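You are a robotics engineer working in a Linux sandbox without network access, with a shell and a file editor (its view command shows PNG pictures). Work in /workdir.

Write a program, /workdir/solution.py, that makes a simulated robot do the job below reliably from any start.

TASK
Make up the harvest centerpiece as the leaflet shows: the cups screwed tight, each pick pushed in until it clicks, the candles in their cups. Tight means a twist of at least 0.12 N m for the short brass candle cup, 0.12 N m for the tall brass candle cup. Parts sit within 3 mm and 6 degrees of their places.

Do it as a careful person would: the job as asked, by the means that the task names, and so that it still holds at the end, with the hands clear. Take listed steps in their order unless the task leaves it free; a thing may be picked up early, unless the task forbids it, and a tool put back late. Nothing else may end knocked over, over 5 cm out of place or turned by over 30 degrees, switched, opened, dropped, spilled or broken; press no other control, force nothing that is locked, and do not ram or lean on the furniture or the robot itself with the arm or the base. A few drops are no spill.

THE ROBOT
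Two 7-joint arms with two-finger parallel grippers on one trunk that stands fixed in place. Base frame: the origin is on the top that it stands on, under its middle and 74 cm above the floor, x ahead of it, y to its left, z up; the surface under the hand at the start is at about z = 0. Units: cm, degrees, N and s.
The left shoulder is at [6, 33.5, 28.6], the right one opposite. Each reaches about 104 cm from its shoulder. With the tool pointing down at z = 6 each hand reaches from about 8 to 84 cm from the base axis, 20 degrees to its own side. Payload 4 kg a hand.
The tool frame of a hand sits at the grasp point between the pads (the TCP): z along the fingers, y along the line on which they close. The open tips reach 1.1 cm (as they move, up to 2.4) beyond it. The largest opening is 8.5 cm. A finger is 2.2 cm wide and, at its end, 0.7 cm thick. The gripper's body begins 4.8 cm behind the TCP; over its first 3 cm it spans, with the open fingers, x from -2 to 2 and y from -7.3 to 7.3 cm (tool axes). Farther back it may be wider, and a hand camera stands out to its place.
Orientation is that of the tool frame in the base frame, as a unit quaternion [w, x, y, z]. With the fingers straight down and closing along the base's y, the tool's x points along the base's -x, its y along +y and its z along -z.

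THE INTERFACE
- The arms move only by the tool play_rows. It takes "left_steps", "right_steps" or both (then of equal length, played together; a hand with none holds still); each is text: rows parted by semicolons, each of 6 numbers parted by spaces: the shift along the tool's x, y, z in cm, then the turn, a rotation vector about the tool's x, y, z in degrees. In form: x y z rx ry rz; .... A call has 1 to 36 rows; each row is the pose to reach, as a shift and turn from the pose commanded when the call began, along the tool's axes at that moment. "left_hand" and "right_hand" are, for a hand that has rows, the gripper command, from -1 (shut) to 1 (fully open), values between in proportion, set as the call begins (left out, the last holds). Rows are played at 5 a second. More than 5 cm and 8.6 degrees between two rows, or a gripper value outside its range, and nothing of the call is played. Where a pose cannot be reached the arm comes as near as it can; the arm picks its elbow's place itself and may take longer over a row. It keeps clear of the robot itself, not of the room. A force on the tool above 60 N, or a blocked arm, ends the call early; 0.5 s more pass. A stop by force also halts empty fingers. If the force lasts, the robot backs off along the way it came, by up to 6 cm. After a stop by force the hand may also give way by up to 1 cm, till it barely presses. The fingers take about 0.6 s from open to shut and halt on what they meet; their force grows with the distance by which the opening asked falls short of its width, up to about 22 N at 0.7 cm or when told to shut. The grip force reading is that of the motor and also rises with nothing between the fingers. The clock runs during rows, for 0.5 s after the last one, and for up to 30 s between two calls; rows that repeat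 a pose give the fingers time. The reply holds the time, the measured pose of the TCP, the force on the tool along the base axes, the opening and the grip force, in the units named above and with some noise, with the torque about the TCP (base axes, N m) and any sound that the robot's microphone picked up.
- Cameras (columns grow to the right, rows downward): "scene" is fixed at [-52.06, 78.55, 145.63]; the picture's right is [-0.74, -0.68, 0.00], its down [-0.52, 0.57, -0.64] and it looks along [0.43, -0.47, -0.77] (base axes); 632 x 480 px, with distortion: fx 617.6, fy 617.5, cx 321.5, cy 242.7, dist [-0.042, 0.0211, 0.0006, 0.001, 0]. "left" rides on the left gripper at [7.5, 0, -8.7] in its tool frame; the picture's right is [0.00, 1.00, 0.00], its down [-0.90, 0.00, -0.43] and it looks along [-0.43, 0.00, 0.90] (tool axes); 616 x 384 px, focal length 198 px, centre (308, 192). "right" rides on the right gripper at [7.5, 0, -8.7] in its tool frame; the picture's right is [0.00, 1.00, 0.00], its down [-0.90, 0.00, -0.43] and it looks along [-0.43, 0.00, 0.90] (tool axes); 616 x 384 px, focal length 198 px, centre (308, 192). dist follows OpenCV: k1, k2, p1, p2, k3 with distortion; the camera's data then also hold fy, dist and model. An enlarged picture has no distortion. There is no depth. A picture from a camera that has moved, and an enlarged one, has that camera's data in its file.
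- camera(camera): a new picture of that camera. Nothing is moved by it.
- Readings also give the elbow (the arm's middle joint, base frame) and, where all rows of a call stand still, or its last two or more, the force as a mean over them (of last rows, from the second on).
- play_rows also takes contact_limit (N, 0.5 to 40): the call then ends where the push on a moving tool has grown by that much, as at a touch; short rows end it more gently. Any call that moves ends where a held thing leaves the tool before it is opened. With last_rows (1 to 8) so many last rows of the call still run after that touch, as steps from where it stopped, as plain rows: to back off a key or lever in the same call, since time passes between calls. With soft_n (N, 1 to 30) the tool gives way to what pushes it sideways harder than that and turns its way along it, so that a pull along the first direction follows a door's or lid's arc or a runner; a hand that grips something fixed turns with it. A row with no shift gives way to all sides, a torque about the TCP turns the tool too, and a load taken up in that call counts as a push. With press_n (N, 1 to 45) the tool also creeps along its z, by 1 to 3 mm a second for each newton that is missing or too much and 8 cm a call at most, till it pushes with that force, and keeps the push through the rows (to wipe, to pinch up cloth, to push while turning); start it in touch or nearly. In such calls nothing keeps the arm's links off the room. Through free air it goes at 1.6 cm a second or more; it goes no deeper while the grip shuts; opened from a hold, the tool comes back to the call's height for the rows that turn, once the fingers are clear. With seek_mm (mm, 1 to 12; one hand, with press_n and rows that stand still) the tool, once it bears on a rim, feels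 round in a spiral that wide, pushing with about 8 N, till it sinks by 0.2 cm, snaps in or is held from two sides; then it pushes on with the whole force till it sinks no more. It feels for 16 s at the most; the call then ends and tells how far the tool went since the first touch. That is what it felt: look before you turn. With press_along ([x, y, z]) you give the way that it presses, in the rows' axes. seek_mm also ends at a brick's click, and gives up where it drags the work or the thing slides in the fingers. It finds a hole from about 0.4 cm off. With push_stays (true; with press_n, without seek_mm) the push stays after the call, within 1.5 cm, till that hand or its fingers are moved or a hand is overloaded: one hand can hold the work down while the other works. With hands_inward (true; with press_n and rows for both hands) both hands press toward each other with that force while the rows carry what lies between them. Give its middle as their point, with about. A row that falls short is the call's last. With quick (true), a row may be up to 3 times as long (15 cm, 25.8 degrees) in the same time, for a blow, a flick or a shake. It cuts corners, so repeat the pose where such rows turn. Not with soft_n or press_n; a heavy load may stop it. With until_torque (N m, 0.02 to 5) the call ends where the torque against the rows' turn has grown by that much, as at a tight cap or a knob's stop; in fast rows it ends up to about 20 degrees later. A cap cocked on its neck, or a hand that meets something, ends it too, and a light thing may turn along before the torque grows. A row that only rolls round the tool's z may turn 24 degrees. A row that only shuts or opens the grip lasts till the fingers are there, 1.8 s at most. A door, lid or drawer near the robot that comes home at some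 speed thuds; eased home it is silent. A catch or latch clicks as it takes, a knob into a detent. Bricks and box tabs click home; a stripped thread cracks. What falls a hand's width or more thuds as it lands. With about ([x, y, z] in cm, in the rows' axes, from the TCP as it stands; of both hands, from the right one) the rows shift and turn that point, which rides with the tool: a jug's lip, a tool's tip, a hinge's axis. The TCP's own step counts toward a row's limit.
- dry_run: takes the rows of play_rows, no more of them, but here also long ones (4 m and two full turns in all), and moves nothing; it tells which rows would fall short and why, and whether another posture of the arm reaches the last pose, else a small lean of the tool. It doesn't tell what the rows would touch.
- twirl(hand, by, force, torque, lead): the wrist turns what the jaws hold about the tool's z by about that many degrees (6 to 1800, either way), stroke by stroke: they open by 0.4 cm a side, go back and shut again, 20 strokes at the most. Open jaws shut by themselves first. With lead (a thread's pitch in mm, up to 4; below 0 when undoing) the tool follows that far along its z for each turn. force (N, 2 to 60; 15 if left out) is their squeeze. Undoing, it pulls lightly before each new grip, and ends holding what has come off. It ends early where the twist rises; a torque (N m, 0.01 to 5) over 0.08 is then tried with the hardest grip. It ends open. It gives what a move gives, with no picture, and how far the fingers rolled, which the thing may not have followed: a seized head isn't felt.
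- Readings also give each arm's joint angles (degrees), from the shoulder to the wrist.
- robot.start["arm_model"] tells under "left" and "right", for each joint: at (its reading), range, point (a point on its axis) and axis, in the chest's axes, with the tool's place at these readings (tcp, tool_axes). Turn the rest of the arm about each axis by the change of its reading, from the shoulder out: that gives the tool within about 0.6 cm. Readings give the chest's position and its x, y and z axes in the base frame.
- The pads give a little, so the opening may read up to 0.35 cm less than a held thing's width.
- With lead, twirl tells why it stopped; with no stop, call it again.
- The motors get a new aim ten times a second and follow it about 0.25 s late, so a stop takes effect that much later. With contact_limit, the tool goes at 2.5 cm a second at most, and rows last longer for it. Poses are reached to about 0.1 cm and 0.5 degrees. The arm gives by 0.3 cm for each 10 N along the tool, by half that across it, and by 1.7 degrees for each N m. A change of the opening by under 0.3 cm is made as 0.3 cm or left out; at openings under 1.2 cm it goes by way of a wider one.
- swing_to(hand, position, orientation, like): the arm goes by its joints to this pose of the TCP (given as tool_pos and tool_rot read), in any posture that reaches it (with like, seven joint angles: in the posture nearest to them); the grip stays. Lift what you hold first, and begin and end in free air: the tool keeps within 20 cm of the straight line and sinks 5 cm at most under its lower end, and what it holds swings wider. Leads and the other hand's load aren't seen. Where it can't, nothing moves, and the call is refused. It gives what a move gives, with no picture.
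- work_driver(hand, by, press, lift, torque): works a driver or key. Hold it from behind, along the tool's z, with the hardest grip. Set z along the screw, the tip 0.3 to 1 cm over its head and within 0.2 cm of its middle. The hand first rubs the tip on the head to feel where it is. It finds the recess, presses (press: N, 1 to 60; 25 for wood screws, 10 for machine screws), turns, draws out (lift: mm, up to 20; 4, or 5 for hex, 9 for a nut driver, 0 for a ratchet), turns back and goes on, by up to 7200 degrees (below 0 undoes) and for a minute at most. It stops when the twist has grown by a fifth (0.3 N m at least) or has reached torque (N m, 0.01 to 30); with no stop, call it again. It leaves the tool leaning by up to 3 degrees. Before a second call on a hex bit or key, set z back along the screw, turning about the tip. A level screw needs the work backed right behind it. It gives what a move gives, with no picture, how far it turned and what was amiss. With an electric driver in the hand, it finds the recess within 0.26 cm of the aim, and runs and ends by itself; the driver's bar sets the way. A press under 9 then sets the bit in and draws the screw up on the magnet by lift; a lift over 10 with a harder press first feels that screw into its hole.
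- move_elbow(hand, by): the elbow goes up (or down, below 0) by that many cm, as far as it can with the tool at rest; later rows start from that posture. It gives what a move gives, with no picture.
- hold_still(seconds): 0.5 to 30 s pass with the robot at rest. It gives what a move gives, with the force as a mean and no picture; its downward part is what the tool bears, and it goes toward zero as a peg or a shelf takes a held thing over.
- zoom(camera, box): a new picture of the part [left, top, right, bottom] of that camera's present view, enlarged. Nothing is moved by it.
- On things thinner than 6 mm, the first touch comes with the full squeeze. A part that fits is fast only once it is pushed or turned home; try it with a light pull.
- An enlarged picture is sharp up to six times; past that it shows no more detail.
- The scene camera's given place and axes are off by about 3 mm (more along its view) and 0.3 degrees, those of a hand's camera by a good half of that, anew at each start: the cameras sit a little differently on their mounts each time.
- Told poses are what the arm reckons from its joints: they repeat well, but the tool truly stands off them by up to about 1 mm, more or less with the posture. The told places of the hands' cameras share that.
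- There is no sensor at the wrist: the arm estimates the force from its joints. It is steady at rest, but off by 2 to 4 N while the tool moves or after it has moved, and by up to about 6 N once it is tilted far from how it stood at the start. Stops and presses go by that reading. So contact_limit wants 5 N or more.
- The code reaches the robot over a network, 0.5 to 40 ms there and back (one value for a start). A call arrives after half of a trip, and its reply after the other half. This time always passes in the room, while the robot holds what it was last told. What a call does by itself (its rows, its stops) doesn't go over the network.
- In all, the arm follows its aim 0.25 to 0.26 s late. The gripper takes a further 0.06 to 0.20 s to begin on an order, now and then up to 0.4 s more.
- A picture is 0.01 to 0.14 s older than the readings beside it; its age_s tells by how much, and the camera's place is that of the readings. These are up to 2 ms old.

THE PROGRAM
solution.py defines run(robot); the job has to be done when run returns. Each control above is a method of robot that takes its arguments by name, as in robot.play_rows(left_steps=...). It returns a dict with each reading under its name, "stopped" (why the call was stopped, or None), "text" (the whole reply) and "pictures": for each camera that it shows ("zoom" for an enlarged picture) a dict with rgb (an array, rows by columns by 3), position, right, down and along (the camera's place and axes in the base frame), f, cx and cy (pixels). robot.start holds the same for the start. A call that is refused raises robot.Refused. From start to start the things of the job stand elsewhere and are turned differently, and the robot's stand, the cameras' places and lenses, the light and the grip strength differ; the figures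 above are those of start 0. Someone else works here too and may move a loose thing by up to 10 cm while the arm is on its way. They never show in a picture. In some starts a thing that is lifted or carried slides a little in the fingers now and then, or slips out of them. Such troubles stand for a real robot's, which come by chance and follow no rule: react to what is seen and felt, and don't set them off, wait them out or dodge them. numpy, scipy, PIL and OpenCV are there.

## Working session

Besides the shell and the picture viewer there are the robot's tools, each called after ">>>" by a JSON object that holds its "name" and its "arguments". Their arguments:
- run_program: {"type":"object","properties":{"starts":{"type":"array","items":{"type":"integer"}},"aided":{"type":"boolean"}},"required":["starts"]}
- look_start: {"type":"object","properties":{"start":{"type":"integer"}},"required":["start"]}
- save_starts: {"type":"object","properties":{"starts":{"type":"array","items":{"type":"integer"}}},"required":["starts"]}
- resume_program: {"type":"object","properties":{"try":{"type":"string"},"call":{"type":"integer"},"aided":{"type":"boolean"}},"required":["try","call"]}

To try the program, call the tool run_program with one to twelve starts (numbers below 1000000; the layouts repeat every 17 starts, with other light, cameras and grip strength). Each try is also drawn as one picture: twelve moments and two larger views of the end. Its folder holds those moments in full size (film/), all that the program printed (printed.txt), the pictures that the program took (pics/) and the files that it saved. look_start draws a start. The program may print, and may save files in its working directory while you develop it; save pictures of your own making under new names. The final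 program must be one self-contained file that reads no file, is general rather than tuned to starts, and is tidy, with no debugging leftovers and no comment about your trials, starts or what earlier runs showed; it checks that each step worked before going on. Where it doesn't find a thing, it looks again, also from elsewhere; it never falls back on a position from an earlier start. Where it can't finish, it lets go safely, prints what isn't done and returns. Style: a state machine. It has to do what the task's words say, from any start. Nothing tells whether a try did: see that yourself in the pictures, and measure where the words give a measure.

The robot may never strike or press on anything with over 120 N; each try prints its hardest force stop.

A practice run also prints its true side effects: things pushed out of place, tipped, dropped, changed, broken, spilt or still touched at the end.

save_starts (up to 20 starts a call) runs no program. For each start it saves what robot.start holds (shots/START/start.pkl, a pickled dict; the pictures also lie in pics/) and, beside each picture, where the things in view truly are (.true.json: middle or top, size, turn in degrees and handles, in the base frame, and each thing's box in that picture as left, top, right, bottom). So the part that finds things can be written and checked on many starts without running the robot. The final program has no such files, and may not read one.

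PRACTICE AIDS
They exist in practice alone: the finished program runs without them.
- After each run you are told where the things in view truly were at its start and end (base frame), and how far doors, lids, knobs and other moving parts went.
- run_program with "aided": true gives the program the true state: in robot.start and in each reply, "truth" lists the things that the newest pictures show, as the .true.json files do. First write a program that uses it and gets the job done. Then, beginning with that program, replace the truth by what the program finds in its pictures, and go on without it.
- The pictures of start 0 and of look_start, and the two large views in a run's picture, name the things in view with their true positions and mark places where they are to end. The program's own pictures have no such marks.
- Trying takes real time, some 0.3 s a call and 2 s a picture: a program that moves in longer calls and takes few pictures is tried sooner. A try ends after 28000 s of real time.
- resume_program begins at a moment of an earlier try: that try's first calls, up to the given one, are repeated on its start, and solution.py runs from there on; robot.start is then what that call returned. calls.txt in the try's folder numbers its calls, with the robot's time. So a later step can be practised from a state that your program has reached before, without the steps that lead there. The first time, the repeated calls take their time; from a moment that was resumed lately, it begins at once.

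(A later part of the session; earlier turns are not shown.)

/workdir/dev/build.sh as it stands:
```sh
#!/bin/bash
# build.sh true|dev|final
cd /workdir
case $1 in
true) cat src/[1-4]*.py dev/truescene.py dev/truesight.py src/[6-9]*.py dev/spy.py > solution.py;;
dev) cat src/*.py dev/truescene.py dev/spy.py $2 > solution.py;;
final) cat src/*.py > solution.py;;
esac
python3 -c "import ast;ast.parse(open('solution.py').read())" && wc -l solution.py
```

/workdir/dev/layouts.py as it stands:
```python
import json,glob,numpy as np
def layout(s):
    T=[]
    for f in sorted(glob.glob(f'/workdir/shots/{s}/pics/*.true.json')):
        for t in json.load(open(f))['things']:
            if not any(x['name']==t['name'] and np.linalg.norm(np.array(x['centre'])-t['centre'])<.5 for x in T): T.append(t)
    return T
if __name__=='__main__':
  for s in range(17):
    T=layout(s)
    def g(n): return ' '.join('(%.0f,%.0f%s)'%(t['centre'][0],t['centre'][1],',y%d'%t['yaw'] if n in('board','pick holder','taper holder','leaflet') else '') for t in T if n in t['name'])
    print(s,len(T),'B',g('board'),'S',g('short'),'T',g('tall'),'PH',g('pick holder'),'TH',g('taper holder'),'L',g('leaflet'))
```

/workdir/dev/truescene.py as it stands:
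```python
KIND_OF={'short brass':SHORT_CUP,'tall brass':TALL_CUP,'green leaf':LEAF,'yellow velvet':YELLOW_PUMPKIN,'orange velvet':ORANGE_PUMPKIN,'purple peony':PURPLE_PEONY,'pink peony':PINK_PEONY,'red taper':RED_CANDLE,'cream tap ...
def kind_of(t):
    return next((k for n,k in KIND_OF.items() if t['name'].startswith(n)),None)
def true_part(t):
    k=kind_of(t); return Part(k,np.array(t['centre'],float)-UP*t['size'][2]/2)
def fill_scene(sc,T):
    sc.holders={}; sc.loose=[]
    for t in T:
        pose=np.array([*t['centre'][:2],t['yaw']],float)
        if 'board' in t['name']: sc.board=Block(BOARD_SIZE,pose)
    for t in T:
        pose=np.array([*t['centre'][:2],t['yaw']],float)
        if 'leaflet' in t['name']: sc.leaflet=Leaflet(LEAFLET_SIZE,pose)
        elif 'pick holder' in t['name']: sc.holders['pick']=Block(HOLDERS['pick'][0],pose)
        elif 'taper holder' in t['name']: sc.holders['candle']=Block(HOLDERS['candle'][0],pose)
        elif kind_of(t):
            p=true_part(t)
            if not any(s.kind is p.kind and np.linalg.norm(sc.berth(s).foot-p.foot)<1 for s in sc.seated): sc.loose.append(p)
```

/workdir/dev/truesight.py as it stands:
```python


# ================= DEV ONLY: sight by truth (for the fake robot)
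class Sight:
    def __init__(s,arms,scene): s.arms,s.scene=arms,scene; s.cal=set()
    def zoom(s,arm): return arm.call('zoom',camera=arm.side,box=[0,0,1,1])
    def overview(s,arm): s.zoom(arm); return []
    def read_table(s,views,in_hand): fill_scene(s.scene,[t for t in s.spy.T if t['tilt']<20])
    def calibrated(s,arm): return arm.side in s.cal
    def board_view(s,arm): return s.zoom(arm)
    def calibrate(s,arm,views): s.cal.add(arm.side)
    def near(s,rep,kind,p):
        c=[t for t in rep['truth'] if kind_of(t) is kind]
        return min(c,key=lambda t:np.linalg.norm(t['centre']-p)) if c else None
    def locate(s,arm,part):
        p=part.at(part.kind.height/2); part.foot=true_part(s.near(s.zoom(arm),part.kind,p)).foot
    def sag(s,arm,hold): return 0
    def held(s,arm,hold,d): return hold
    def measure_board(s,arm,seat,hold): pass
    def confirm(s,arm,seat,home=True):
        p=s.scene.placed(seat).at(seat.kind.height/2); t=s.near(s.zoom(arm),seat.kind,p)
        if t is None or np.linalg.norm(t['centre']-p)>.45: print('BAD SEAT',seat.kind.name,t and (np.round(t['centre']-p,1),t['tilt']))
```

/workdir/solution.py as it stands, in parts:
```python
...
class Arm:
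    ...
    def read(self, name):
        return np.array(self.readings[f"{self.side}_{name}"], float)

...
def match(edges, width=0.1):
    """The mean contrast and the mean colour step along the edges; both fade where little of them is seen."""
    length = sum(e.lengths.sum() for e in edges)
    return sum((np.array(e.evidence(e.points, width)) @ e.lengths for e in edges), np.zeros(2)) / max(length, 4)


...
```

```bash
cd /workdir; dev/build.sh final; awk 'length>120{print FILENAME": "FNR}' solution.py; python3 - <<'E'
import ast,re,collections
s=open('solution.py').read(); t=ast.parse(s)
names=collections.Counter(re.findall(r'[A-Za-z_][A-Za-z_0-9]*',s))
defs=set()
for n in ast.walk(t):
    if isinstance(n,(ast.FunctionDef,ast.ClassDef)): defs.add(n.name)
    if isinstance(n,ast.Name) and isinstance(n.ctx,ast.Store): defs.add(n.id)
    if isinstance(n,ast.Attribute) and isinstance(n.ctx,ast.Store): defs.add(n.attr)
    if isinstance(n,ast.arg): defs.add(n.arg)
    if isinstance(n,ast.alias): defs.add(n.asname or n.name)
print('once only:',sorted(d for d in defs if names[d]<2))
print([l.strip() for l in s.splitlines() if re.search(r'open\(|truth|pickle|start\d|DEV|debug|TODO|trial',l)])
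print('\n'.join(l.strip() for l in s.splitlines() if re.match(r'\s*# [^-]',l)))
E
cat src/60_plan.py
```

```text
1964 solution.py
once only: ['__add__', 'approach', 'carry', 'check', 'finish', 'grasp', 'let_go', 'lift', 'nudge', 'recover', 'unscrew']
[]
# The robot's own parts are drawn 1 cm too large, since it keeps that far from itself.
# For each family, its holder's size and where the feet stand in it.
# Each colour is a line of (log red/green, log green/blue), counted from the table's grey, and a spread round it.
# Without a limit, the straight outline of a standing candle can slide onto another behind it.
# Angles between the fingers and a part's axis, each with what it costs.
# Places, headings and leans from which the hand cameras together see the whole table.
# The fingers centre a part along the line on which they close, so it is likelier to be off across it.
# The hand has to hold the cup well and on its own axis, so the cup is left on its stud and taken anew.


# ---------------------------------------------------------------- choosing how to take and place a part

PARKED = np.array([0, -15, 0, 60, 0, 100, 0.0])
HEADINGS = np.arange(-180, 180, 10.0)
# Angles between the fingers and a part's axis, each with what it costs.
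LEANS = {"cup": {0: 0}, "pick": {20: 0, 15: 0.2, 25: 0.3, 30: 0.8, 35: 1.2, 42: 3, 8: 3},
         "candle": {10: 0, 0: 0.3, 18: 0.3, 25: 1, 32: 3}}
HANDOVER_LEANS = {0: 0, 12: 0.5, -12: 0.8, 22: 1, -22: 1.5, 32: 3}
LYING_LEANS = {45: 0.3, 53: 0, 61: 0.3, 70: 0.8, 80: 1.5, -53: 1, -61: 1, -70: 1.3, -80: 2}
AWKWARD_LEANS = {90: 0, 75: 0.2, -75: 0.2, 60: 0.6, -60: 0.6}
HEADLONG_LEANS = {110: 0, -110: 0, 125: 0.5, -125: 0.5, 138: 1.5, -138: 1.5}
OPEN_BY, LET_GO_BY, HOVER = 2.0, 1.5, 1.8
CRAMPED, DETOUR = 5.5, 2.0


@dataclass
class Stance:
    """A tool pose at a part or a berth, the length of the straight way down to it, and the opening that fits."""
    cost: float = np.inf
    place: np.ndarray = None
    axes: np.ndarray = None
    rise: float = 0.0
    opening: float = 0.0

    @property
    def top(self):
        return self.place + self.rise * UP


@dataclass
class Plan:
    cost: float = np.inf
    seat: Seat = None
    arm: Arm = None
    part: Part = None
    take: Stance = None
    rest: Berth = None          # where the part is stood first, if it can't go straight to its seat
    shove: np.ndarray = None    # how the part is pushed first, if the fingers don't get round it


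def cheapest(options):
    return min(options, key=lambda option: option.cost)


def passable(arm, places, axes, space):
    """Which of the tool poses the arm can take with shut fingers."""
    q, room = arm.chain.inverse(places, axes)
    return (room > 1.5) & (clearances(arm.chain, q, space, 0).min(axis=1) > 0.1)


def best_stance(arm, places, axes, space, opening, rise, sweep=0):
    """Of the tool poses, the one with the most room for the joints and round the arm, there and above."""
    cost = np.zeros(len(places))
    for height in (0, rise / 2, rise):
        q, room = arm.chain.inverse(places + height * UP, axes)
        gaps = clearances(arm.chain, q, space, opening)
        cost += np.exp(-np.maximum(gaps, 0)).sum(axis=1) / 3 + 5 * np.exp(-np.maximum(room, 0) / 6)
        cost[(room < 1.5) | (gaps.min(axis=1) < 0.1)] = np.inf
        if np.isinf(cost).all():
            return Stance()
        for roll in (-sweep, -sweep / 2, sweep / 2, sweep) if sweep and height == 0 else ():
            rolled = q + [0, 0, 0, 0, 0, 0, roll]
            cost += np.exp(-clearances(arm.chain, rolled, space, opening).min(axis=1).clip(-2, 9))
            cost += 2 * (np.abs(rolled[:, 6]) > 172)
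    cost += np.abs(q[:, 6] - arm.joints[6]) / 300 + np.maximum(np.abs(q[:, 6]) - 110, 0) / 100
    k = np.argmin(cost)
    return Stance(cost[k], places[k], axes[k], rise, opening)


def grasps(part, lean, anywhere):
    """Tool poses that hold a part at this lean: all round a standing one, from above a lying one.

    With `anywhere`, a lying one may also be taken somewhat from the side, and a candle all along its length.
    """
    kind = part.kind
    if part.upright:
        axes = upright_frame(part.axis) @ attitude(HEADINGS, lean)
        return np.tile(part.at(kind.grip), (len(axes), 1)), axes
    across = unit(np.cross(UP, part.axis))
    axes = np.column_stack([np.cross(across, part.axis), across, part.axis]) @ attitude(180 * (lean < 0), lean)
    heights = np.arange(2, 13, 1.5) if anywhere and kind.family == "candle" else [kind.grip - 0.6]
    rolls = HEADINGS if part.headlong else [0, -10, 10, -20, 20, -30, 30] if anywhere else [0]
    heights, rolls = (a.ravel() for a in np.meshgrid(heights, rolls))
    axes = spin(part.axis, rolls) @ axes
    sink = np.maximum(-axes[:, 2, 2], 0.1)
    tips = finger_reach(kind.width) * sink + np.abs(axes[:, 2, :2]) @ [1.1, kind.width / 2 + 1.2]
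    back = np.maximum(tips + 0.2 - np.minimum(kind.radius_at(heights), part.at(heights)[:, 2]), 0) / sink
    usable = (back < finger_reach(kind.width) - 0.5) | (rolls == 0)
    return (part.at(heights) - back[:, None] * axes[:, :, 2])[usable], axes[usable]


def carried_along(stance, before, after):
    """Move a stance at a part along with that part."""
    turn = upright_frame(before.axis) @ upright_frame(after.axis @ upright_frame(before.axis))
    turn = turn @ upright_frame(before.axis).T
    stance.place = after.foot + turn @ (stance.place - before.foot)
    stance.axes = turn @ stance.axes


@contextmanager
def imagined(part, foot, axis):
    """Take a part to be somewhere else for a while."""
    pose, part.foot, part.axis = (part.foot, part.axis), foot, axis
    yield
    part.foot, part.axis = pose


class Planner:
    """Picks the arm, the heading and the lean, with the other arm taken to be parked."""

    def __init__(self, arms, scene):
        self.arms, self.scene = arms, scene

    def space(self, arm, without):
        return self.scene.space(without) + body(arm.other.chain, PARKED)

    def taking(self, arm, part, lean, dislike, anywhere=False, open_by=OPEN_BY):
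        places, axes = grasps(part, lean, anywhere)
        top = (part.balls() @ [0, 0, 1, 1]).max()
        rise = max(top - places[0, 2] + 3.4, 4.5)
        stance = best_stance(arm, places, axes, self.space(arm, part), part.kind.width + open_by, rise)
        stance.cost += dislike
        return stance

    def placing(self, arm, hold, berth, without=None):
        """The stance that stands a held part in a berth, coming down from above its mouth."""
        places, axes = hold.standing(berth.foot, attitude(HEADINGS, hold.lean))
        rise = max(berth.mouth + HOVER - berth.foot[2], berth.foot[2] + hold.kind.height - places[0, 2] + 3)
        space = self.space(arm, without)
        if space.distance(berth.foot + (berth.mouth - berth.foot[2] + 1.5) * UP) < 0.5:
            return Stance()
        return best_stance(arm, places, axes, space, hold.kind.width + LET_GO_BY, rise, 100 * berth.threaded)

    def pushing(self, seat):
        """The arm and the stance for a push on the top of a seated part with shut fingers."""
        options = []
        for lean in (0, 10, 20):
            axes = attitude(HEADINGS, lean)
            places = self.scene.placed(seat).at(seat.kind.height) - finger_reach(0) * axes[:, :, 2]
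            for arm in self.arms:
                stance = best_stance(arm, places, axes, self.space(arm, seat), 0, 4)
                options.append(Plan(stance.cost + lean / 5, seat, arm, take=stance))
        return cheapest(options)

    def direct(self, part, seat):
        best = Plan(seat=seat)
        if part.upright or part.kind.family != "cup":
            for arm in self.arms:
                for lean, dislike in (LEANS[part.kind.family] if part.upright else LYING_LEANS).items():
                    take = self.taking(arm, part, lean, dislike)
                    if take.cost < best.cost:
                        put = self.placing(arm, Hold.of(part, take.place, take.axes), self.scene.berth(seat), part)
                        best = cheapest([best, Plan(take.cost + put.cost, seat, arm, part, take)])
        return best

    def table_spots(self, near, without=None):
        """Places on the table between the arms with room round them, the best first."""
        grid = plane(np.arange(8, 40, 2.0), np.arange(-22, 23, 2.0)).reshape(-1, 3)
        space = self.scene.space(without)
        room = Space(space.rods, space.boxes).distance(grid + 2 * UP)
        reach = np.min([np.linalg.norm((grid - arm.chain.shoulder)[:, :2], axis=1) for arm in self.arms], axis=0)
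        worth = np.minimum(room, 9) + np.minimum(reach, 29) / 2 - np.linalg.norm(grid - near, axis=1) / 12
        spots = []
        for k in np.argsort(-worth):
            if room[k] > 4 and len(spots) < 8 and all(np.linalg.norm(grid[k] - spot) > 4.5 for spot in spots):
                spots.append(grid[k])
        return [Berth(spot, 1.0) for spot in spots]

    def rests(self, kind, near, without=None):
        """Where a part can stand for a while: a cup on the table, any other in its holder."""
        return self.table_spots(near, without) if kind.family == "cup" else self.scene.free_slots(kind.family)

    def resting(self, arm, hold, berths):
        """The berth in which the held part is stood most easily, and the stance for it."""
        options = [(berth, self.placing(arm, hold, berth)) for berth in berths]
        return min(options, key=lambda option: option[1].cost, default=(None, Stance()))

    def roundabout(self, part, seat):
        """Stand the part somewhere else, from where an arm can take it straight to its seat."""
        best = Plan(seat=seat)
        takes = [(arm, self.taking(arm, part, lean, dislike)) for arm in self.arms
                 for lean, dislike in (HANDOVER_LEANS if part.upright else LYING_LEANS).items()]
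        takes = sorted((t for t in takes if np.isfinite(t[1].cost)), key=lambda t: t[1].cost)[:6]
        for berth in self.rests(part.kind, part.foot, part) if takes else ():
            with imagined(part, berth.foot, UP):
                onward = self.direct(part, seat).cost + DETOUR
            for arm, take in takes:
                if onward + take.cost < best.cost:
                    put = self.placing(arm, Hold.of(part, take.place, take.axes), berth, part)
                    best = cheapest([best, Plan(onward + take.cost + put.cost, seat, arm, part, take, berth)])
        return best

    def easiest(self, pairs):
        """The cheapest plan that brings one of the parts to the seat that it is paired with."""
        best = cheapest([Plan()] + [self.direct(part, seat) for part, seat in pairs])
        if best.cost > CRAMPED:
            best = cheapest([best] + [self.roundabout(part, seat) for part, seat in pairs
                                      if (part.kind.family == "cup" or not part.upright or np.isinf(best.cost))
                                      and not self.scene.berth(seat).holds(part)])
        return best

    def retrieving(self, part, seat):
        """Take a part that lies awkwardly in any way that there is room for."""
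        leans = HEADLONG_LEANS if part.headlong else AWKWARD_LEANS
        takes = [(arm, self.taking(arm, part, lean, dislike + OPEN_BY - open_by, True, open_by)) for arm in self.arms
                 for lean, dislike in leans.items() for open_by in (OPEN_BY, OPEN_BY / 2)]
        return cheapest(Plan(take.cost, seat, arm, part, take) for arm, take in takes)

    def putting_down(self, arm, hold):
        """Lay a held part on the open table, pointing so that a hand can stand it up; failing that, stand it there."""
        kind, space, spots, options = hold.kind, self.space(arm, None), self.table_spots(arm.place), [Stance()]
        for spot in spots:
            for axes in attitude(HEADINGS[::3], hold.lean - np.copysign((90 + kind.tilts[0]) / 2, hold.lean)):
                axis = axes @ hold.axis
                laid = Part(kind, spot.foot + kind.radius * UP - axis * kind.height / 2, axis)
                if space.distance(laid.balls()[:, :3] + 3 * UP).min() > kind.radius + 2:
                    place = laid.foot - axes @ hold.foot + UP
                    options.append(best_stance(arm, place[None], axes[None], space, kind.width + OPEN_BY, 4))
                    options[-1].cost += min(self.taking(other, laid, 53, 0).cost for other in self.arms)
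        return cheapest(options) if np.isfinite(cheapest(options).cost) else self.resting(arm, hold, spots)[1]

    def shoving(self, arm, part, shove):
        """The stance behind a lying part from which shut fingers can push it along."""
        way, space = unit(shove), self.space(arm, part)
        behind = part.middle - 0.3 * UP - np.outer(np.arange(0, 12, 0.2), way)
        tips = behind[np.argmax(part.screen().distance(behind) > 1.8)] + np.outer([-0.7, 0, 0.7], np.cross(UP, way))
        axes = np.concatenate([attitude(HEADINGS[::3], lean) for lean in (0, 20, -20, 40, -40)])
        places = (tips[:, None] - finger_reach(0) * axes[:, :, 2]).reshape(-1, 3)
        axes = np.tile(axes, (len(tips), 1, 1))
        clear = passable(arm, places, axes, part.screen())
        for share in (0.25, 0.5, 0.75, 1):
            clear &= passable(arm, places + share * shove, axes, space)
        return best_stance(arm, places[clear], axes[clear], space, 0, 6) if clear.any() else Stance()

    def nudging(self, part, seat):
        """The shortest push over the table after which the fingers get round a lying part."""
        balls, space, best = part.balls(), self.scene.space(part), Plan(seat=seat)
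        for length in (5, 9, 14, 20):
            for way in spin(UP, np.arange(0, 360, 45)) @ unit(part.axis * [1, 1, 0]):
                gaps = space.distance(balls[:, :3] + np.linspace(0, length, 21)[:, None, None] * way) - balls[:, 3]
                if gaps.min() < min(gaps[0].min(), 0) - 0.4 or (part.middle + length * way)[0] < 0:
                    continue
                with imagined(part, part.foot + length * way, part.axis):
                    onward = self.retrieving(part, seat).cost
                for arm in self.arms if onward < best.cost else ():
                    shove = (length + 1) * way
                    start = self.shoving(arm, part, shove)
                    best = cheapest([best, Plan(start.cost + onward, seat, arm, part, start, shove=shove)])
            if np.isfinite(best.cost):
                break
        return best

    def plans(self, seats):
        """Plans to fill one of the seats, in the order in which they are preferred."""
        pairs = [(part, seat) for seat in seats for part in self.scene.loose if part.kind is seat.kind]
        fallen = [(part, seat) for part, seat in pairs if not part.upright]
        yield self.easiest([(part, seat) for part, seat in pairs if self.scene.berth(seat).holds(part)])
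        yield self.easiest(fallen)
        yield from (self.retrieving(part, seat) for part, seat in fallen)
        yield self.easiest([(part, seat) for part, seat in pairs if part.upright])
        yield from (self.nudging(part, seat) for part, seat in fallen)

    def choose(self, seats):
        return next((plan for plan in self.plans(seats) if np.isfinite(plan.cost)), Plan(seat=seats[0]))
```

```bash
cd /workdir; export OMP_NUM_THREADS=1; (timeout 550 python3 dev/fake.py 1 4 2>&1 | tail -15) & (timeout 550 python3 dev/fake.py 9 15 2>&1 | tail -15); wait; dev/build.sh final; cat src/*.py | cmp - solution.py && echo final
```

```text
start 9 the centerpiece is done
calls 345 cpu 20 troubles 0
  sim time 919
start 15 the centerpiece is done
calls 357 cpu 20 troubles 0
  sim time 930
start 1 the centerpiece is done
calls 386 cpu 25 troubles 0
  sim time 984
start 4 the centerpiece is done
calls 371 cpu 21 troubles 0
  sim time 971
1964 solution.py
final
```

```bash
cd /workdir; cp solution.py /tmp/final_028.py; cp -r src /tmp/src_028
```

```text
(no output)
```

>>> {"name": "run_program", "arguments": {"starts": [71,72,73,74,75,76,77,78,79,80,81,82], "aided": false}}

```text
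start 71: the program ran to its end; ended at 1743 s after 627 calls; force stops 0; side effects: none; picture: runs/028_start71/film.png
truly, at the start (base frame, cm): centerpiece board middle [15.6, 9.3, 1.9], turned -96.0 degrees; cream taper candle middle [27.2, -21.9, 7.4], turned -85.0 degrees; red taper candle middle [27.7, -27.5, 7.4], turned -85.0 degrees; cream taper candle middle [26.7, -16.3, 7.4], turned -85.0 degrees; short brass candle cup middle [4.7, -13.9, 2.1], turned -86.0 degrees; tall brass candle cup middle [7.5, -20.5, 3.3], turned -61.0 degrees; short brass candle cup middle [12.9, -22.1, 2.1], turned -70.0 degrees; orange velvet pumpkin pick middle [22.1, 40.7, 4.3], turned -128.0 degrees; pink peony pick middle [20.9, 50.2, 4.0], turned -128.0 degrees; yellow velvet pumpkin pick middle [26.2, 46.1, 4.3], turned -128.0 degrees; purple peony pick middle [16.7, 44.9, 4.0], turned -128.0 degrees; green leaf pick middle [31.6, 41.9, 5.2], turned -128.0 degrees; green leaf pick middle [27.5, 36.5, 5.2], turned -128.0 degrees; centerpiece leaflet middle [47.0, 2.2, 13.3], turned -78.0 degrees; pick holder middle [24.2, 43.4, 1.4], turned -128.0 degrees; taper holder middle [27.2, -21.9, 1.3], turned -85.0 degrees
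truly, at the end (base frame, cm): centerpiece board middle [15.6, 9.4, 1.9], turned -96.0 degrees; cream taper candle middle [18.9, 21.2, 12.4], turned -125.0 degrees; red taper candle middle [17.7, 9.2, 14.8], turned -76.0 degrees; cream taper candle middle [16.6, -2.7, 12.4], turned -95.0 degrees; short brass candle cup middle [16.6, -2.7, 5.1], turned -14.0 degrees; tall brass candle cup middle [17.8, 9.2, 6.3], turned -86.0 degrees; short brass candle cup middle [19.0, 21.1, 5.1], turned -47.0 degrees; orange velvet pumpkin pick middle [14.2, 23.6, 4.5], turned -88.0 degrees; pink peony pick middle [13.3, 14.4, 4.2], turned 121.0 degrees; yellow velvet pumpkin pick middle [12.4, 5.0, 4.5], turned -38.0 degrees; purple peony pick middle [11.4, -4.2, 4.2], turned 172.0 degrees; green leaf pick middle [17.7, 3.2, 5.4], turned 165.0 degrees; green leaf pick middle [18.9, 15.1, 5.4], turned 23.0 degrees
stopped in row 6 (left hand): the held thing left the tool; the commanded pose is now the measured one
the tall cup had to be pushed into the open
the tall cup is not quite where it seemed to be
the tall cup had to be pushed into the open
stopped in row 6 (left hand): the held thing left the tool; the commanded pose is now the measured one
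the centerpiece is done

start 72: the program did not end by itself; ended at 47 s after 24 calls; force stops 0; side effects: none; picture: runs/028_start72/film.png
truly, at the start (base frame, cm): centerpiece board middle [23.0, 19.6, 1.9], turned -79.0 degrees; cream taper candle middle [23.9, -15.1, 7.4], turned -65.0 degrees; red taper candle middle [26.3, -20.1, 7.4], turned -65.0 degrees; cream taper candle middle [21.5, -10.0, 7.4], turned -65.0 degrees; short brass candle cup middle [10.0, -2.1, 2.1], turned -103.0 degrees; tall brass candle cup middle [8.4, -18.3, 3.3], turned -95.0 degrees; short brass candle cup middle [4.6, -11.2, 2.1], turned -81.0 degrees; orange velvet pumpkin pick middle [24.9, 45.8, 4.3], turned -98.0 degrees; pink peony pick middle [19.1, 53.5, 4.0], turned -98.0 degrees; yellow velvet pumpkin pick middle [25.9, 52.6, 4.3], turned -98.0 degrees; purple peony pick middle [18.2, 46.8, 4.0], turned -98.0 degrees; green leaf pick middle [32.6, 51.6, 5.2], turned -98.0 degrees; green leaf pick middle [31.6, 44.9, 5.2], turned -98.0 degrees; centerpiece leaflet middle [51.3, 9.9, 13.3], turned -79.0 degrees; pick holder middle [25.4, 49.2, 1.4], turned -98.0 degrees; taper holder middle [23.9, -15.1, 1.3], turned -65.0 degrees
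truly, at the end (base frame, cm): centerpiece board middle [23.0, 19.6, 1.9], turned -79.0 degrees; cream taper candle middle [23.9, -15.1, 7.4], turned -65.0 degrees; red taper candle middle [26.3, -20.1, 7.4], turned -65.0 degrees; cream taper candle middle [21.5, -10.0, 7.4], turned -65.0 degrees; short brass candle cup middle [10.0, -2.1, 2.1], turned -103.0 degrees; tall brass candle cup middle [8.4, -18.3, 3.3], turned -95.0 degrees; short brass candle cup middle [4.6, -11.2, 2.1], turned -81.0 degrees; orange velvet pumpkin pick middle [24.9, 45.8, 4.3], turned -98.0 degrees; pink peony pick middle [19.1, 53.5, 4.0], turned -98.0 degrees; yellow velvet pumpkin pick middle [25.9, 52.6, 4.3], turned -98.0 degrees; purple peony pick middle [18.2, 46.8, 4.0], turned -98.0 degrees; green leaf pick middle [32.6, 51.6, 5.2], turned -98.0 degrees; green leaf pick middle [31.6, 44.9, 5.2], turned -98.0 degrees; taper holder middle [23.9, -15.1, 1.3], turned -65.0 degrees

start 73: the program ran to its end; ended at 1378 s after 503 calls; force stops 0; side effects: none; picture: runs/028_start73/film.png
truly, at the start (base frame, cm): centerpiece board middle [18.6, 23.2, 1.9], turned -93.0 degrees; cream taper candle middle [27.2, -14.5, 7.4], turned -88.0 degrees; red taper candle middle [27.4, -20.1, 7.4], turned -88.0 degrees; cream taper candle middle [27.1, -8.9, 7.4], turned -88.0 degrees; short brass candle cup middle [14.0, -0.2, 2.1], turned -75.0 degrees; tall brass candle cup middle [20.4, -22.4, 3.3], turned -91.0 degrees; short brass candle cup middle [4.7, -11.1, 2.1], turned -123.0 degrees; orange velvet pumpkin pick middle [27.7, 49.0, 4.3], turned -94.0 degrees; pink peony pick middle [21.4, 56.2, 4.0], turned -94.0 degrees; yellow velvet pumpkin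 pick middle [28.2, 55.8, 4.3], turned -94.0 degrees; purple peony pick middle [21.0, 49.5, 4.0], turned -94.0 degrees; green leaf pick middle [35.0, 55.3, 5.2], turned -94.0 degrees; green leaf pick middle [34.5, 48.5, 5.2], turned -94.0 degrees; centerpiece leaflet middle [53.4, 17.2, 13.3], turned -90.0 degrees; taper holder middle [27.2, -14.5, 1.3], turned -88.0 degrees; pick holder middle [28.0, 52.4, 1.4], turned -94.0 degrees
truly, at the end (base frame, cm): centerpiece board middle [18.6, 23.2, 1.9], turned -93.0 degrees; cream taper candle middle [21.3, 35.1, 12.4], turned 153.0 degrees; red taper candle middle [20.7, 23.1, 14.8], turned -119.0 degrees; cream taper candle middle [20.3, 11.1, 12.4], turned -79.0 degrees; short brass candle cup middle [20.2, 11.1, 5.1], turned -35.0 degrees; tall brass candle cup middle [20.8, 23.1, 6.3], turned -71.0 degrees; short brass candle cup middle [21.3, 35.0, 5.1], turned -65.0 degrees; orange velvet pumpkin pick middle [16.4, 37.3, 4.5], turned -45.0 degrees; pink peony pick middle [16.0, 28.0, 4.2], turned 156.0 degrees; yellow velvet pumpkin pick middle [15.5, 18.6, 4.5], turned -104.0 degrees; purple peony pick middle [15.1, 9.3, 4.2], turned -176.0 degrees; green leaf pick middle [21.0, 17.0, 5.4], turned 155.0 degrees; green leaf pick middle [21.5, 29.0, 5.4], turned -164.0 degrees
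the short cup is not seen where it was
the centerpiece is done

start 74: the program ran to its end; ended at 1238 s after 456 calls; force stops 0; side effects: none; picture: runs/028_start74/film.png
truly, at the start (base frame, cm): centerpiece board middle [20.1, 19.1, 1.9], turned -88.0 degrees; cream taper candle middle [27.3, -9.3, 7.4], turned -63.0 degrees; red taper candle middle [29.8, -14.3, 7.4], turned -63.0 degrees; cream taper candle middle [24.8, -4.2, 7.4], turned -63.0 degrees; short brass candle cup middle [10.1, 4.2, 2.1], turned -113.0 degrees; tall brass candle cup middle [5.2, -6.4, 3.3], turned -84.0 degrees; short brass candle cup middle [16.8, -12.1, 2.1], turned -58.0 degrees; orange velvet pumpkin pick middle [21.4, 47.0, 4.3], turned -126.0 degrees; pink peony pick middle [19.9, 56.5, 4.0], turned -126.0 degrees; yellow velvet pumpkin pick middle [25.4, 52.5, 4.3], turned -126.0 degrees; purple peony pick middle [15.9, 51.0, 4.0], turned -126.0 degrees; green leaf pick middle [30.9, 48.5, 5.2], turned -126.0 degrees; green leaf pick middle [26.9, 43.0, 5.2], turned -126.0 degrees; centerpiece leaflet middle [50.8, 11.5, 13.3], turned -96.0 degrees; taper holder middle [27.3, -9.3, 1.3], turned -63.0 degrees; pick holder middle [23.4, 49.8, 1.4], turned -126.0 degrees
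truly, at the end (base frame, cm): centerpiece board middle [20.1, 19.0, 1.9], turned -88.0 degrees; cream taper candle middle [21.9, 31.1, 12.4], turned -93.0 degrees; red taper candle middle [22.3, 19.1, 14.8], turned -44.0 degrees; cream taper candle middle [22.7, 7.2, 12.4], turned -54.0 degrees; short brass candle cup middle [22.0, 31.1, 5.1], turned -106.0 degrees; tall brass candle cup middle [22.3, 19.1, 6.3], turned -28.0 degrees; short brass candle cup middle [22.7, 7.1, 5.1], turned 3.0 degrees; orange velvet pumpkin pick middle [16.9, 33.0, 4.5], turned -66.0 degrees; pink peony pick middle [17.2, 23.7, 4.2], turned 158.0 degrees; yellow velvet pumpkin pick middle [17.5, 14.3, 4.5], turned 124.0 degrees; purple peony pick middle [17.7, 5.0, 4.2], turned 173.0 degrees; green leaf pick middle [23.0, 13.1, 5.4], turned 145.0 degrees; green leaf pick middle [22.6, 25.1, 5.4], turned -125.0 degrees
the centerpiece is done

start 75: the program ran to its end; ended at 1213 s after 437 calls; force stops 0; side effects: none; picture: runs/028_start75/film.png
truly, at the start (base frame, cm): centerpiece board middle [22.6, 22.2, 1.9], turned -96.0 degrees; cream taper candle middle [20.3, -11.0, 7.4], turned -93.0 degrees; red taper candle middle [20.0, -16.5, 7.4], turned -93.0 degrees; cream taper candle middle [20.6, -5.4, 7.4], turned -93.0 degrees; short brass candle cup middle [11.4, 5.8, 2.1], turned -108.0 degrees; tall brass candle cup middle [7.2, -19.6, 3.3], turned -80.0 degrees; orange velvet pumpkin pick middle [27.5, 48.3, 4.3], turned -77.0 degrees; pink peony pick middle [19.3, 53.5, 4.0], turned -77.0 degrees; yellow velvet pumpkin pick middle [26.0, 54.9, 4.3], turned -77.0 degrees; purple peony pick middle [20.8, 46.8, 4.0], turned -77.0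 degrees; green leaf pick middle [32.6, 56.4, 5.2], turned -77.0 degrees; green leaf pick middle [34.1, 49.8, 5.2], turned -77.0 degrees; centerpiece leaflet middle [49.5, 19.1, 13.3], turned -105.0 degrees; pick holder middle [26.7, 51.6, 1.4], turned -77.0 degrees; taper holder middle [20.3, -11.0, 1.3], turned -93.0 degrees
truly, at the end (base frame, cm): centerpiece board middle [22.6, 22.2, 1.9], turned -97.0 degrees; cream taper candle middle [26.1, 33.8, 12.4], turned -13.0 degrees; red taper candle middle [24.8, 22.0, 14.8], turned -44.0 degrees; cream taper candle middle [23.4, 10.1, 12.4], turned -73.0 degrees; short brass candle cup middle [23.4, 10.1, 5.1], turned -117.0 degrees; tall brass candle cup middle [24.8, 22.0, 6.3], turned 43.0 degrees; short brass candle cup middle [26.1, 33.9, 5.1], turned -49.0 degrees; orange velvet pumpkin pick middle [21.4, 36.5, 4.5], turned -58.0 degrees; pink peony pick middle [20.3, 27.2, 4.2], turned -167.0 degrees; yellow velvet pumpkin pick middle [19.3, 17.9, 4.5], turned -117.0 degrees; purple peony pick middle [18.2, 8.6, 4.2], turned 2.0 degrees; green leaf pick middle [26.0, 27.9, 5.4], turned -158.0 degrees; green leaf pick middle [24.6, 16.0, 5.4], turned -127.0 degrees
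the centerpiece is done

start 76: the program ran to its end; ended at 1289 s after 468 calls; force stops 0; side effects: none; picture: runs/028_start76/film.png
truly, at the start (base frame, cm): centerpiece board middle [23.9, 14.9, 1.9], turned -104.0 degrees; cream taper candle middle [30.8, -17.8, 7.4], turned -68.0 degrees; red taper candle middle [32.9, -23.0, 7.4], turned -68.0 degrees; cream taper candle middle [28.8, -12.6, 7.4], turned -68.0 degrees; short brass candle cup middle [15.6, -8.8, 2.1], turned -75.0 degrees; tall brass candle cup middle [21.3, -12.9, 3.3], turned -114.0 degrees; short brass candle cup middle [5.9, -10.5, 2.1], turned -105.0 degrees; orange velvet pumpkin pick middle [27.3, 44.6, 4.3], turned -73.0 degrees; pink peony pick middle [18.9, 49.2, 4.0], turned -73.0 degrees; yellow velvet pumpkin pick middle [25.4, 51.1, 4.3], turned -73.0 degrees; purple peony pick middle [20.8, 42.7, 4.0], turned -73.0 degrees; green leaf pick middle [31.9, 53.1, 5.2], turned -73.0 degrees; green leaf pick middle [33.8, 46.6, 5.2], turned -73.0 degrees; centerpiece leaflet middle [52.8, 10.0, 13.3], turned -86.0 degrees; taper holder middle [30.8, -17.8, 1.3], turned -68.0 degrees; pick holder middle [26.4, 47.9, 1.4], turned -73.0 degrees
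truly, at the end (base frame, cm): centerpiece board middle [23.9, 15.0, 1.9], turned -104.0 degrees; cream taper candle middle [28.9, 26.1, 12.4], turned -26.0 degrees; red taper candle middle [26.0, 14.5, 14.8], turned -47.0 degrees; cream taper candle middle [23.1, 2.8, 12.4], turned -68.0 degrees; short brass candle cup middle [23.2, 2.8, 5.1], turned -23.0 degrees; tall brass candle cup middle [26.1, 14.4, 6.3], turned -123.0 degrees; short brass candle cup middle [28.9, 26.1, 5.1], turned -52.0 degrees; orange velvet pumpkin pick middle [24.6, 29.2, 4.5], turned -132.0 degrees; pink peony pick middle [22.3, 20.2, 4.2], turned -134.0 degrees; yellow velvet pumpkin pick middle [20.1, 11.1, 4.5], turned -140.0 degrees; purple peony pick middle [17.9, 2.1, 4.2], turned -2.0 degrees; green leaf pick middle [25.1, 8.5, 5.4], turned 125.0 degrees; green leaf pick middle [28.0, 20.1, 5.4], turned -163.0 degrees
stopped in row 6 (left hand): the held thing left the tool; the commanded pose is now the measured one
stopped in row 6 (left hand): the held thing left the tool; the commanded pose is now the measured one
the centerpiece is done

start 77: the program ran to its end; ended at 1159 s after 413 calls; force stops 0; side effects: none; picture: runs/028_start77/film.png
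truly, at the start (base frame, cm): centerpiece board middle [23.2, 18.3, 1.9], turned -81.0 degrees; cream taper candle middle [23.4, -13.8, 7.4], turned -70.0 degrees; red taper candle middle [25.3, -19.0, 7.4], turned -70.0 degrees; cream taper candle middle [21.5, -8.5, 7.4], turned -70.0 degrees; short brass candle cup middle [10.8, 7.3, 2.1], turned -70.0 degrees; tall brass candle cup middle [4.3, -8.6, 3.3], turned -104.0 degrees; short brass candle cup middle [11.9, -12.5, 2.1], turned -105.0 degrees; orange velvet pumpkin pick middle [27.0, 48.8, 4.3], turned -97.0 degrees; pink peony pick middle [21.1, 56.4, 4.0], turned -97.0 degrees; yellow velvet pumpkin pick middle [27.9, 55.5, 4.3], turned -97.0 degrees; purple peony pick middle [20.3, 49.6, 4.0], turned -97.0 degrees; green leaf pick middle [34.6, 54.7, 5.2], turned -97.0 degrees; green leaf pick middle [33.8, 47.9, 5.2], turned -97.0 degrees; centerpiece leaflet middle [50.3, 10.2, 13.3], turned -75.0 degrees; taper holder middle [23.4, -13.8, 1.3], turned -70.0 degrees; pick holder middle [27.4, 52.1, 1.4], turned -97.0 degrees
truly, at the end (base frame, cm): centerpiece board middle [23.3, 18.2, 1.9], turned -81.0 degrees; cream taper candle middle [23.5, 30.4, 12.4], turned -130.0 degrees; red taper candle middle [25.4, 18.6, 14.8], turned -43.0 degrees; cream taper candle middle [27.3, 6.7, 12.4], turned -51.0 degrees; short brass candle cup middle [23.6, 30.4, 5.1], turned -79.0 degrees; tall brass candle cup middle [25.4, 18.6, 6.3], turned -33.0 degrees; short brass candle cup middle [27.3, 6.7, 5.1], turned -33.0 degrees; orange velvet pumpkin pick middle [18.3, 31.6, 4.5], turned -47.0 degrees; pink peony pick middle [19.8, 22.4, 4.2], turned -132.0 degrees; yellow velvet pumpkin pick middle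 [21.2, 13.1, 4.5], turned -95.0 degrees; purple peony pick middle [22.7, 3.9, 4.2], turned 63.0 degrees; green leaf pick middle [26.9, 12.7, 5.4], turned 153.0 degrees; green leaf pick middle [25.0, 24.6, 5.4], turned -158.0 degrees
the centerpiece is done

start 78: the program crashed; ended at 1794 s after 3088 calls; force stops 0; side effects: cp cup is still touched; picture: runs/028_start78/film.png
truly, at the start (base frame, cm): centerpiece board middle [16.5, -0.7, 1.9], turned -86.0 degrees; cream taper candle middle [32.7, -22.9, 7.4], turned -120.0 degrees; red taper candle middle [29.9, -27.8, 7.4], turned -120.0 degrees; cream taper candle middle [35.5, -18.0, 7.4], turned -120.0 degrees; short brass candle cup middle [9.8, -22.5, 2.1], turned -89.0 degrees; tall brass candle cup middle [14.8, -40.8, 3.3], turned -123.0 degrees; short brass candle cup middle [21.9, -30.0, 2.1], turned -90.0 degrees; orange velvet pumpkin pick middle [27.2, 28.4, 4.3], turned -67.0 degrees; pink peony pick middle [18.3, 32.0, 4.0], turned -67.0 degrees; yellow velvet pumpkin pick middle [24.6, 34.6, 4.3], turned -67.0 degrees; green leaf pick middle [30.8, 37.3, 5.2], turned -67.0 degrees; green leaf pick middle [33.4, 31.0, 5.2], turned -67.0 degrees; centerpiece leaflet middle [51.7, -5.5, 13.3], turned -87.0 degrees; taper holder middle [32.7, -22.9, 1.3], turned -120.0 degrees; pick holder middle [25.9, 31.5, 1.4], turned -67.0 degrees
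truly, at the end (base frame, cm): centerpiece board middle [16.5, -0.7, 1.9], turned -85.0 degrees; cream taper candle middle [32.7, -22.9, 7.4], turned -120.0 degrees; red taper candle middle [29.9, -27.8, 7.4], turned -120.0 degrees; cream taper candle middle [35.5, -18.0, 7.4], turned -120.0 degrees; short brass candle cup middle [17.7, 11.4, 5.1], turned -118.0 degrees; tall brass candle cup middle [14.0, -36.2, 13.0], turned -125.0 degrees; short brass candle cup middle [19.6, -12.5, 5.1], turned -90.0 degrees; orange velvet pumpkin pick middle [27.2, 28.4, 4.3], turned -67.0 degrees; pink peony pick middle [18.3, 32.0, 4.0], turned -67.0 degrees; yellow velvet pumpkin pick middle [24.6, 34.6, 4.3], turned -67.0 degrees; purple peony pick middle [20.9, 25.8, 4.0], turned -67.0 degrees; green leaf pick middle [30.8, 37.3, 5.2], turned -67.0 degrees; green leaf pick middle [33.4, 31.0, 5.2], turned -67.0 degrees; taper holder middle [32.7, -22.9, 1.3], turned -120.0 degrees
ach
    self.arm.reach(stance.top, stance.axes, self.space(self.arm))
    ~~~~~~~~~~~~~~^^^^^^^^^^^^^^^^^^^^^^^^^^^^^^^^^^^^^^^^^^^^^^^
  File "solution.py", line 389, in reach
    self.swing(self.chain.inverse(above, axes)[0][0], space)
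    ~~~~~~~~~~^^^^^^^^^^^^^^^^^^^^^^^^^^^^^^^^^^^^^^^^^^^^^^
  File "solution.py", line 384, in swing
    self.leg(stop)
    ~~~~~~~~^^^^^^
  File "solution.py", line 407, in leg
    self.leg(goal)
    ~~~~~~~~^^^^^^
  File "solution.py", line 407, in leg
    self.leg(goal)
    ~~~~~~~~^^^^^^
  File "solution.py", line 406, in leg
    self.leg((start + goal) / 2)
    ~~~~~~~~^^^^^^^^^^^^^^^^^^^^
  File "solution.py", line 407, in leg
    self.leg(goal)
    ~~~~~~~~^^^^^^
  File "solution.py", line 407, in leg
    self.leg(goal)
    ~~~~~~~~^^^^^^
  File "solution.py", line 407, in leg
    self.leg(goal)
    ~~~~~~~~^^^^^^
  [Previous line repeated 976 more times]
  File "solution.py", line 406, in leg
    self.leg((start + goal) / 2)
    ~~~~~~~~^^^^^^^^^^^^^^^^^^^^
  File "solution.py", line 401, in leg
    reply = self.call("swing_to", hand=self.side, position=way[-1].tolist(), like=goal.tolist(),
                      orientation=np.roll(Rotation.from_matrix(tools[-1]).as_quat(), 1).tolist())
  File "solution.py", line 329, in call
    reply = getattr(self.robot, control)(**arguments)
    ~~~~~~~~~^^^^^^^^^^^^^^^^^^^^^^^^^^^^^^^^^^^^^^^^^^^^^^^^^^^^^^^^^^^^^^^^^^^^^^^^^^^^^^^^^^^^
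    for chunk in iterable:
                 ^^^^^^^^
    yield from _iterencode_dict(o, _current_indent_level)
    yield from chunks
    yield from chunks
    yield buf + _floatstr(value)
                ~~~~~~~~~^^^^^^^
RecursionError: maximum recursion depth exceeded

start 79: the program ran to its end; ended at 1324 s after 489 calls; force stops 0; side effects: none; picture: runs/028_start79/film.png
truly, at the start (base frame, cm): centerpiece board middle [22.0, 23.4, 1.9], turned -93.0 degrees; cream taper candle middle [30.8, -12.4, 7.4], turned -81.0 degrees; red taper candle middle [31.7, -17.9, 7.4], turned -81.0 degrees; cream taper candle middle [30.0, -6.8, 7.4], turned -81.0 degrees; short brass candle cup middle [19.9, -9.1, 2.1], turned -126.0 degrees; tall brass candle cup middle [5.8, -10.9, 3.3], turned -104.0 degrees; orange velvet pumpkin pick middle [15.6, 50.2, 4.3], turned -106.0 degrees; pink peony pick middle [11.0, 58.7, 4.0], turned -106.0 degrees; yellow velvet pumpkin pick middle [17.5, 56.8, 4.3], turned -106.0 degrees; purple peony pick middle [9.1, 52.2, 4.0], turned -106.0 degrees; green leaf pick middle [24.1, 54.8, 5.2], turned -106.0 degrees; green leaf pick middle [22.1, 48.3, 5.2], turned -106.0 degrees; centerpiece leaflet middle [48.6, 10.3, 13.3], turned -87.0 degrees; pick holder middle [16.6, 53.5, 1.4], turned -106.0 degrees; taper holder middle [30.8, -12.4, 1.3], turned -81.0 degrees
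truly, at the end (base frame, cm): centerpiece board middle [22.1, 23.4, 1.9], turned -93.0 degrees; cream taper candle middle [24.9, 35.2, 12.4], turned -121.0 degrees; red taper candle middle [24.3, 23.3, 14.8], turned -41.0 degrees; cream taper candle middle [23.5, 11.3, 12.4], turned -72.0 degrees; short brass candle cup middle [23.6, 11.3, 5.1], turned -74.0 degrees; tall brass candle cup middle [24.3, 23.3, 6.3], turned -95.0 degrees; short brass candle cup middle [24.9, 35.3, 5.1], turned 66.0 degrees; orange velvet pumpkin pick middle [20.1, 37.5, 4.5], turned -66.0 degrees; pink peony pick middle [19.5, 28.3, 4.2], turned 144.0 degrees; yellow velvet pumpkin pick middle [19.0, 18.9, 4.5], turned -136.0 degrees; purple peony pick middle [18.5, 9.6, 4.2], turned 173.0 degrees; green leaf pick middle [24.4, 17.3, 5.4], turned 144.0 degrees; green leaf pick middle [25.1, 29.2, 5.4], turned -108.0 degrees
stopped in row 6 (right hand): the held thing left the tool; the commanded pose is now the measured one
the cream candle does not come to stand
the centerpiece is done

start 80: the program ran to its end; ended at 1144 s after 396 calls; force stops 0; side effects: none; picture: runs/028_start80/film.png
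truly, at the start (base frame, cm): centerpiece board middle [24.0, 21.6, 1.9], turned -95.0 degrees; cream taper candle middle [31.7, -8.4, 7.4], turned -60.0 degrees; red taper candle middle [34.6, -13.2, 7.4], turned -60.0 degrees; cream taper candle middle [28.9, -3.6, 7.4], turned -60.0 degrees; short brass candle cup middle [11.8, -3.2, 2.1], turned -60.0 degrees; tall brass candle cup middle [19.6, -11.3, 3.3], turned -108.0 degrees; orange velvet pumpkin pick middle [17.2, 49.4, 4.3], turned -83.0 degrees; pink peony pick middle [9.7, 55.4, 4.0], turned -83.0 degrees; yellow velvet pumpkin pick middle [16.4, 56.2, 4.3], turned -83.0 degrees; purple peony pick middle [10.5, 48.6, 4.0], turned -83.0 degrees; green leaf pick middle [23.2, 57.0, 5.2], turned -83.0 degrees; green leaf pick middle [24.0, 50.2, 5.2], turned -83.0 degrees; centerpiece leaflet middle [53.2, 25.4, 13.3], turned -89.0 degrees; taper holder middle [31.7, -8.4, 1.3], turned -60.0 degrees; pick holder middle [16.8, 52.8, 1.4], turned -83.0 degrees
truly, at the end (base frame, cm): centerpiece board middle [24.1, 21.6, 1.9], turned -95.0 degrees; cream taper candle middle [27.2, 33.4, 12.4], turned 1.0 degrees; red taper candle middle [26.3, 21.4, 14.8], turned -30.0 degrees; cream taper candle middle [25.3, 9.5, 12.4], turned -49.0 degrees; short brass candle cup middle [27.2, 33.4, 5.1], turned -110.0 degrees; tall brass candle cup middle [26.3, 21.5, 6.3], turned -25.0 degrees; short brass candle cup middle [25.3, 9.5, 5.1], turned -82.0 degrees; orange velvet pumpkin pick middle [22.4, 35.8, 4.5], turned -124.0 degrees; pink peony pick middle [21.7, 26.5, 4.2], turned 167.0 degrees; yellow velvet pumpkin pick middle [20.9, 17.2, 4.5], turned -133.0 degrees; purple peony pick middle [20.2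, 7.9, 4.2], turned -154.0 degrees; green leaf pick middle [26.3, 15.4, 5.4], turned 145.0 degrees; green leaf pick middle [27.3, 27.4, 5.4], turned -174.0 degrees
the centerpiece is done

start 81: the program ran to its end; ended at 1264 s after 461 calls; force stops 0; side effects: none; picture: runs/028_start81/film.png
truly, at the start (base frame, cm): centerpiece board middle [21.6, 22.2, 1.9], turned -95.0 degrees; cream taper candle middle [25.0, -6.5, 7.4], turned -77.0 degrees; red taper candle middle [26.2, -12.0, 7.4], turned -77.0 degrees; cream taper candle middle [23.7, -1.1, 7.4], turned -77.0 degrees; short brass candle cup middle [4.7, 8.2, 2.1], turned -53.0 degrees; tall brass candle cup middle [13.7, -19.9, 3.3], turned -74.0 degrees; orange velvet pumpkin pick middle [17.0, 48.6, 4.3], turned -97.0 degrees; pink peony pick middle [11.0, 56.2, 4.0], turned -97.0 degrees; yellow velvet pumpkin pick middle [17.8, 55.4, 4.3], turned -97.0 degrees; purple peony pick middle [10.2, 49.4, 4.0], turned -97.0 degrees; green leaf pick middle [24.5, 54.6, 5.2], turned -97.0 degrees; green leaf pick middle [23.8, 47.9, 5.2], turned -97.0 degrees; centerpiece leaflet middle [48.4, 22.3, 13.3], turned -73.0 degrees; taper holder middle [25.0, -6.5, 1.3], turned -77.0 degrees; pick holder middle [17.4, 52.0, 1.4], turned -97.0 degrees
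truly, at the end (base frame, cm): centerpiece board middle [21.5, 22.2, 1.9], turned -96.0 degrees; cream taper candle middle [24.9, 34.0, 12.4], turned -117.0 degrees; red taper candle middle [23.7, 22.0, 14.8], turned -41.0 degrees; cream taper candle middle [22.6, 10.1, 12.4], turned -67.0 degrees; short brass candle cup middle [22.6, 10.1, 5.1], turned -62.0 degrees; tall brass candle cup middle [23.7, 22.0, 6.3], turned -12.0 degrees; short brass candle cup middle [24.9, 34.0, 5.1], turned 20.0 degrees; orange velvet pumpkin pick middle [20.1, 36.4, 4.5], turned -66.0 degrees; pink peony pick middle [19.2, 27.2, 4.2], turned 153.0 degrees; yellow velvet pumpkin pick middle [18.3, 17.8, 4.5], turned -136.0 degrees; purple peony pick middle [17.4, 8.6, 4.2], turned 177.0 degrees; green leaf pick middle [23.6, 16.0, 5.4], turned 144.0 degrees; green leaf pick middle [24.8, 27.9, 5.4], turned 173.0 degrees
the centerpiece is done

start 82: the program ran to its end; ended at 1199 s after 438 calls; force stops 0; side effects: none; picture: runs/028_start82/film.png
truly, at the start (base frame, cm): centerpiece board middle [24.2, 20.6, 1.9], turned -94.0 degrees; cream taper candle middle [31.1, -12.7, 7.4], turned -103.0 degrees; red taper candle middle [29.9, -18.2, 7.4], turned -103.0 degrees; cream taper candle middle [32.4, -7.3, 7.4], turned -103.0 degrees; short brass candle cup middle [9.6, 4.7, 2.1], turned -95.0 degrees; short brass candle cup middle [21.2, -10.8, 2.1], turned -116.0 degrees; orange velvet pumpkin pick middle [21.3, 49.1, 4.3], turned -93.0 degrees; pink peony pick middle [14.9, 56.3, 4.0], turned -93.0 degrees; yellow velvet pumpkin pick middle [21.7, 55.9, 4.3], turned -93.0 degrees; purple peony pick middle [14.6, 49.5, 4.0], turned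 -93.0 degrees; green leaf pick middle [28.5, 55.6, 5.2], turned -93.0 degrees; green leaf pick middle [28.1, 48.8, 5.2], turned -93.0 degrees; centerpiece leaflet middle [47.4, 20.1, 13.3], turned -87.0 degrees; taper holder middle [31.1, -12.7, 1.3], turned -103.0 degrees; pick holder middle [21.5, 52.5, 1.4], turned -93.0 degrees
truly, at the end (base frame, cm): centerpiece board middle [24.3, 20.5, 1.9], turned -94.0 degrees; cream taper candle middle [27.4, 32.4, 12.4], turned -143.0 degrees; red taper candle middle [26.5, 20.3, 14.8], turned -64.0 degrees; cream taper candle middle [25.7, 8.3, 12.4], turned -94.0 degrees; short brass candle cup middle [27.4, 32.3, 5.1], turned -124.0 degrees; tall brass candle cup middle [26.5, 20.4, 6.3], turned -69.0 degrees; short brass candle cup middle [25.7, 8.4, 5.1], turned -63.0 degrees; orange velvet pumpkin pick middle [22.5, 34.7, 4.5], turned -63.0 degrees; pink peony pick middle [21.9, 25.4, 4.2], turned 168.0 degrees; yellow velvet pumpkin pick middle [21.2, 16.0, 4.5], turned -113.0 degrees; purple peony pick middle [20.5, 6.7, 4.2], turned -163.0 degrees; green leaf pick middle [26.6, 14.3, 5.4], turned 146.0 degrees; green leaf pick middle [27.4, 26.3, 5.4], turned -173.0 degrees
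the centerpiece is done
```

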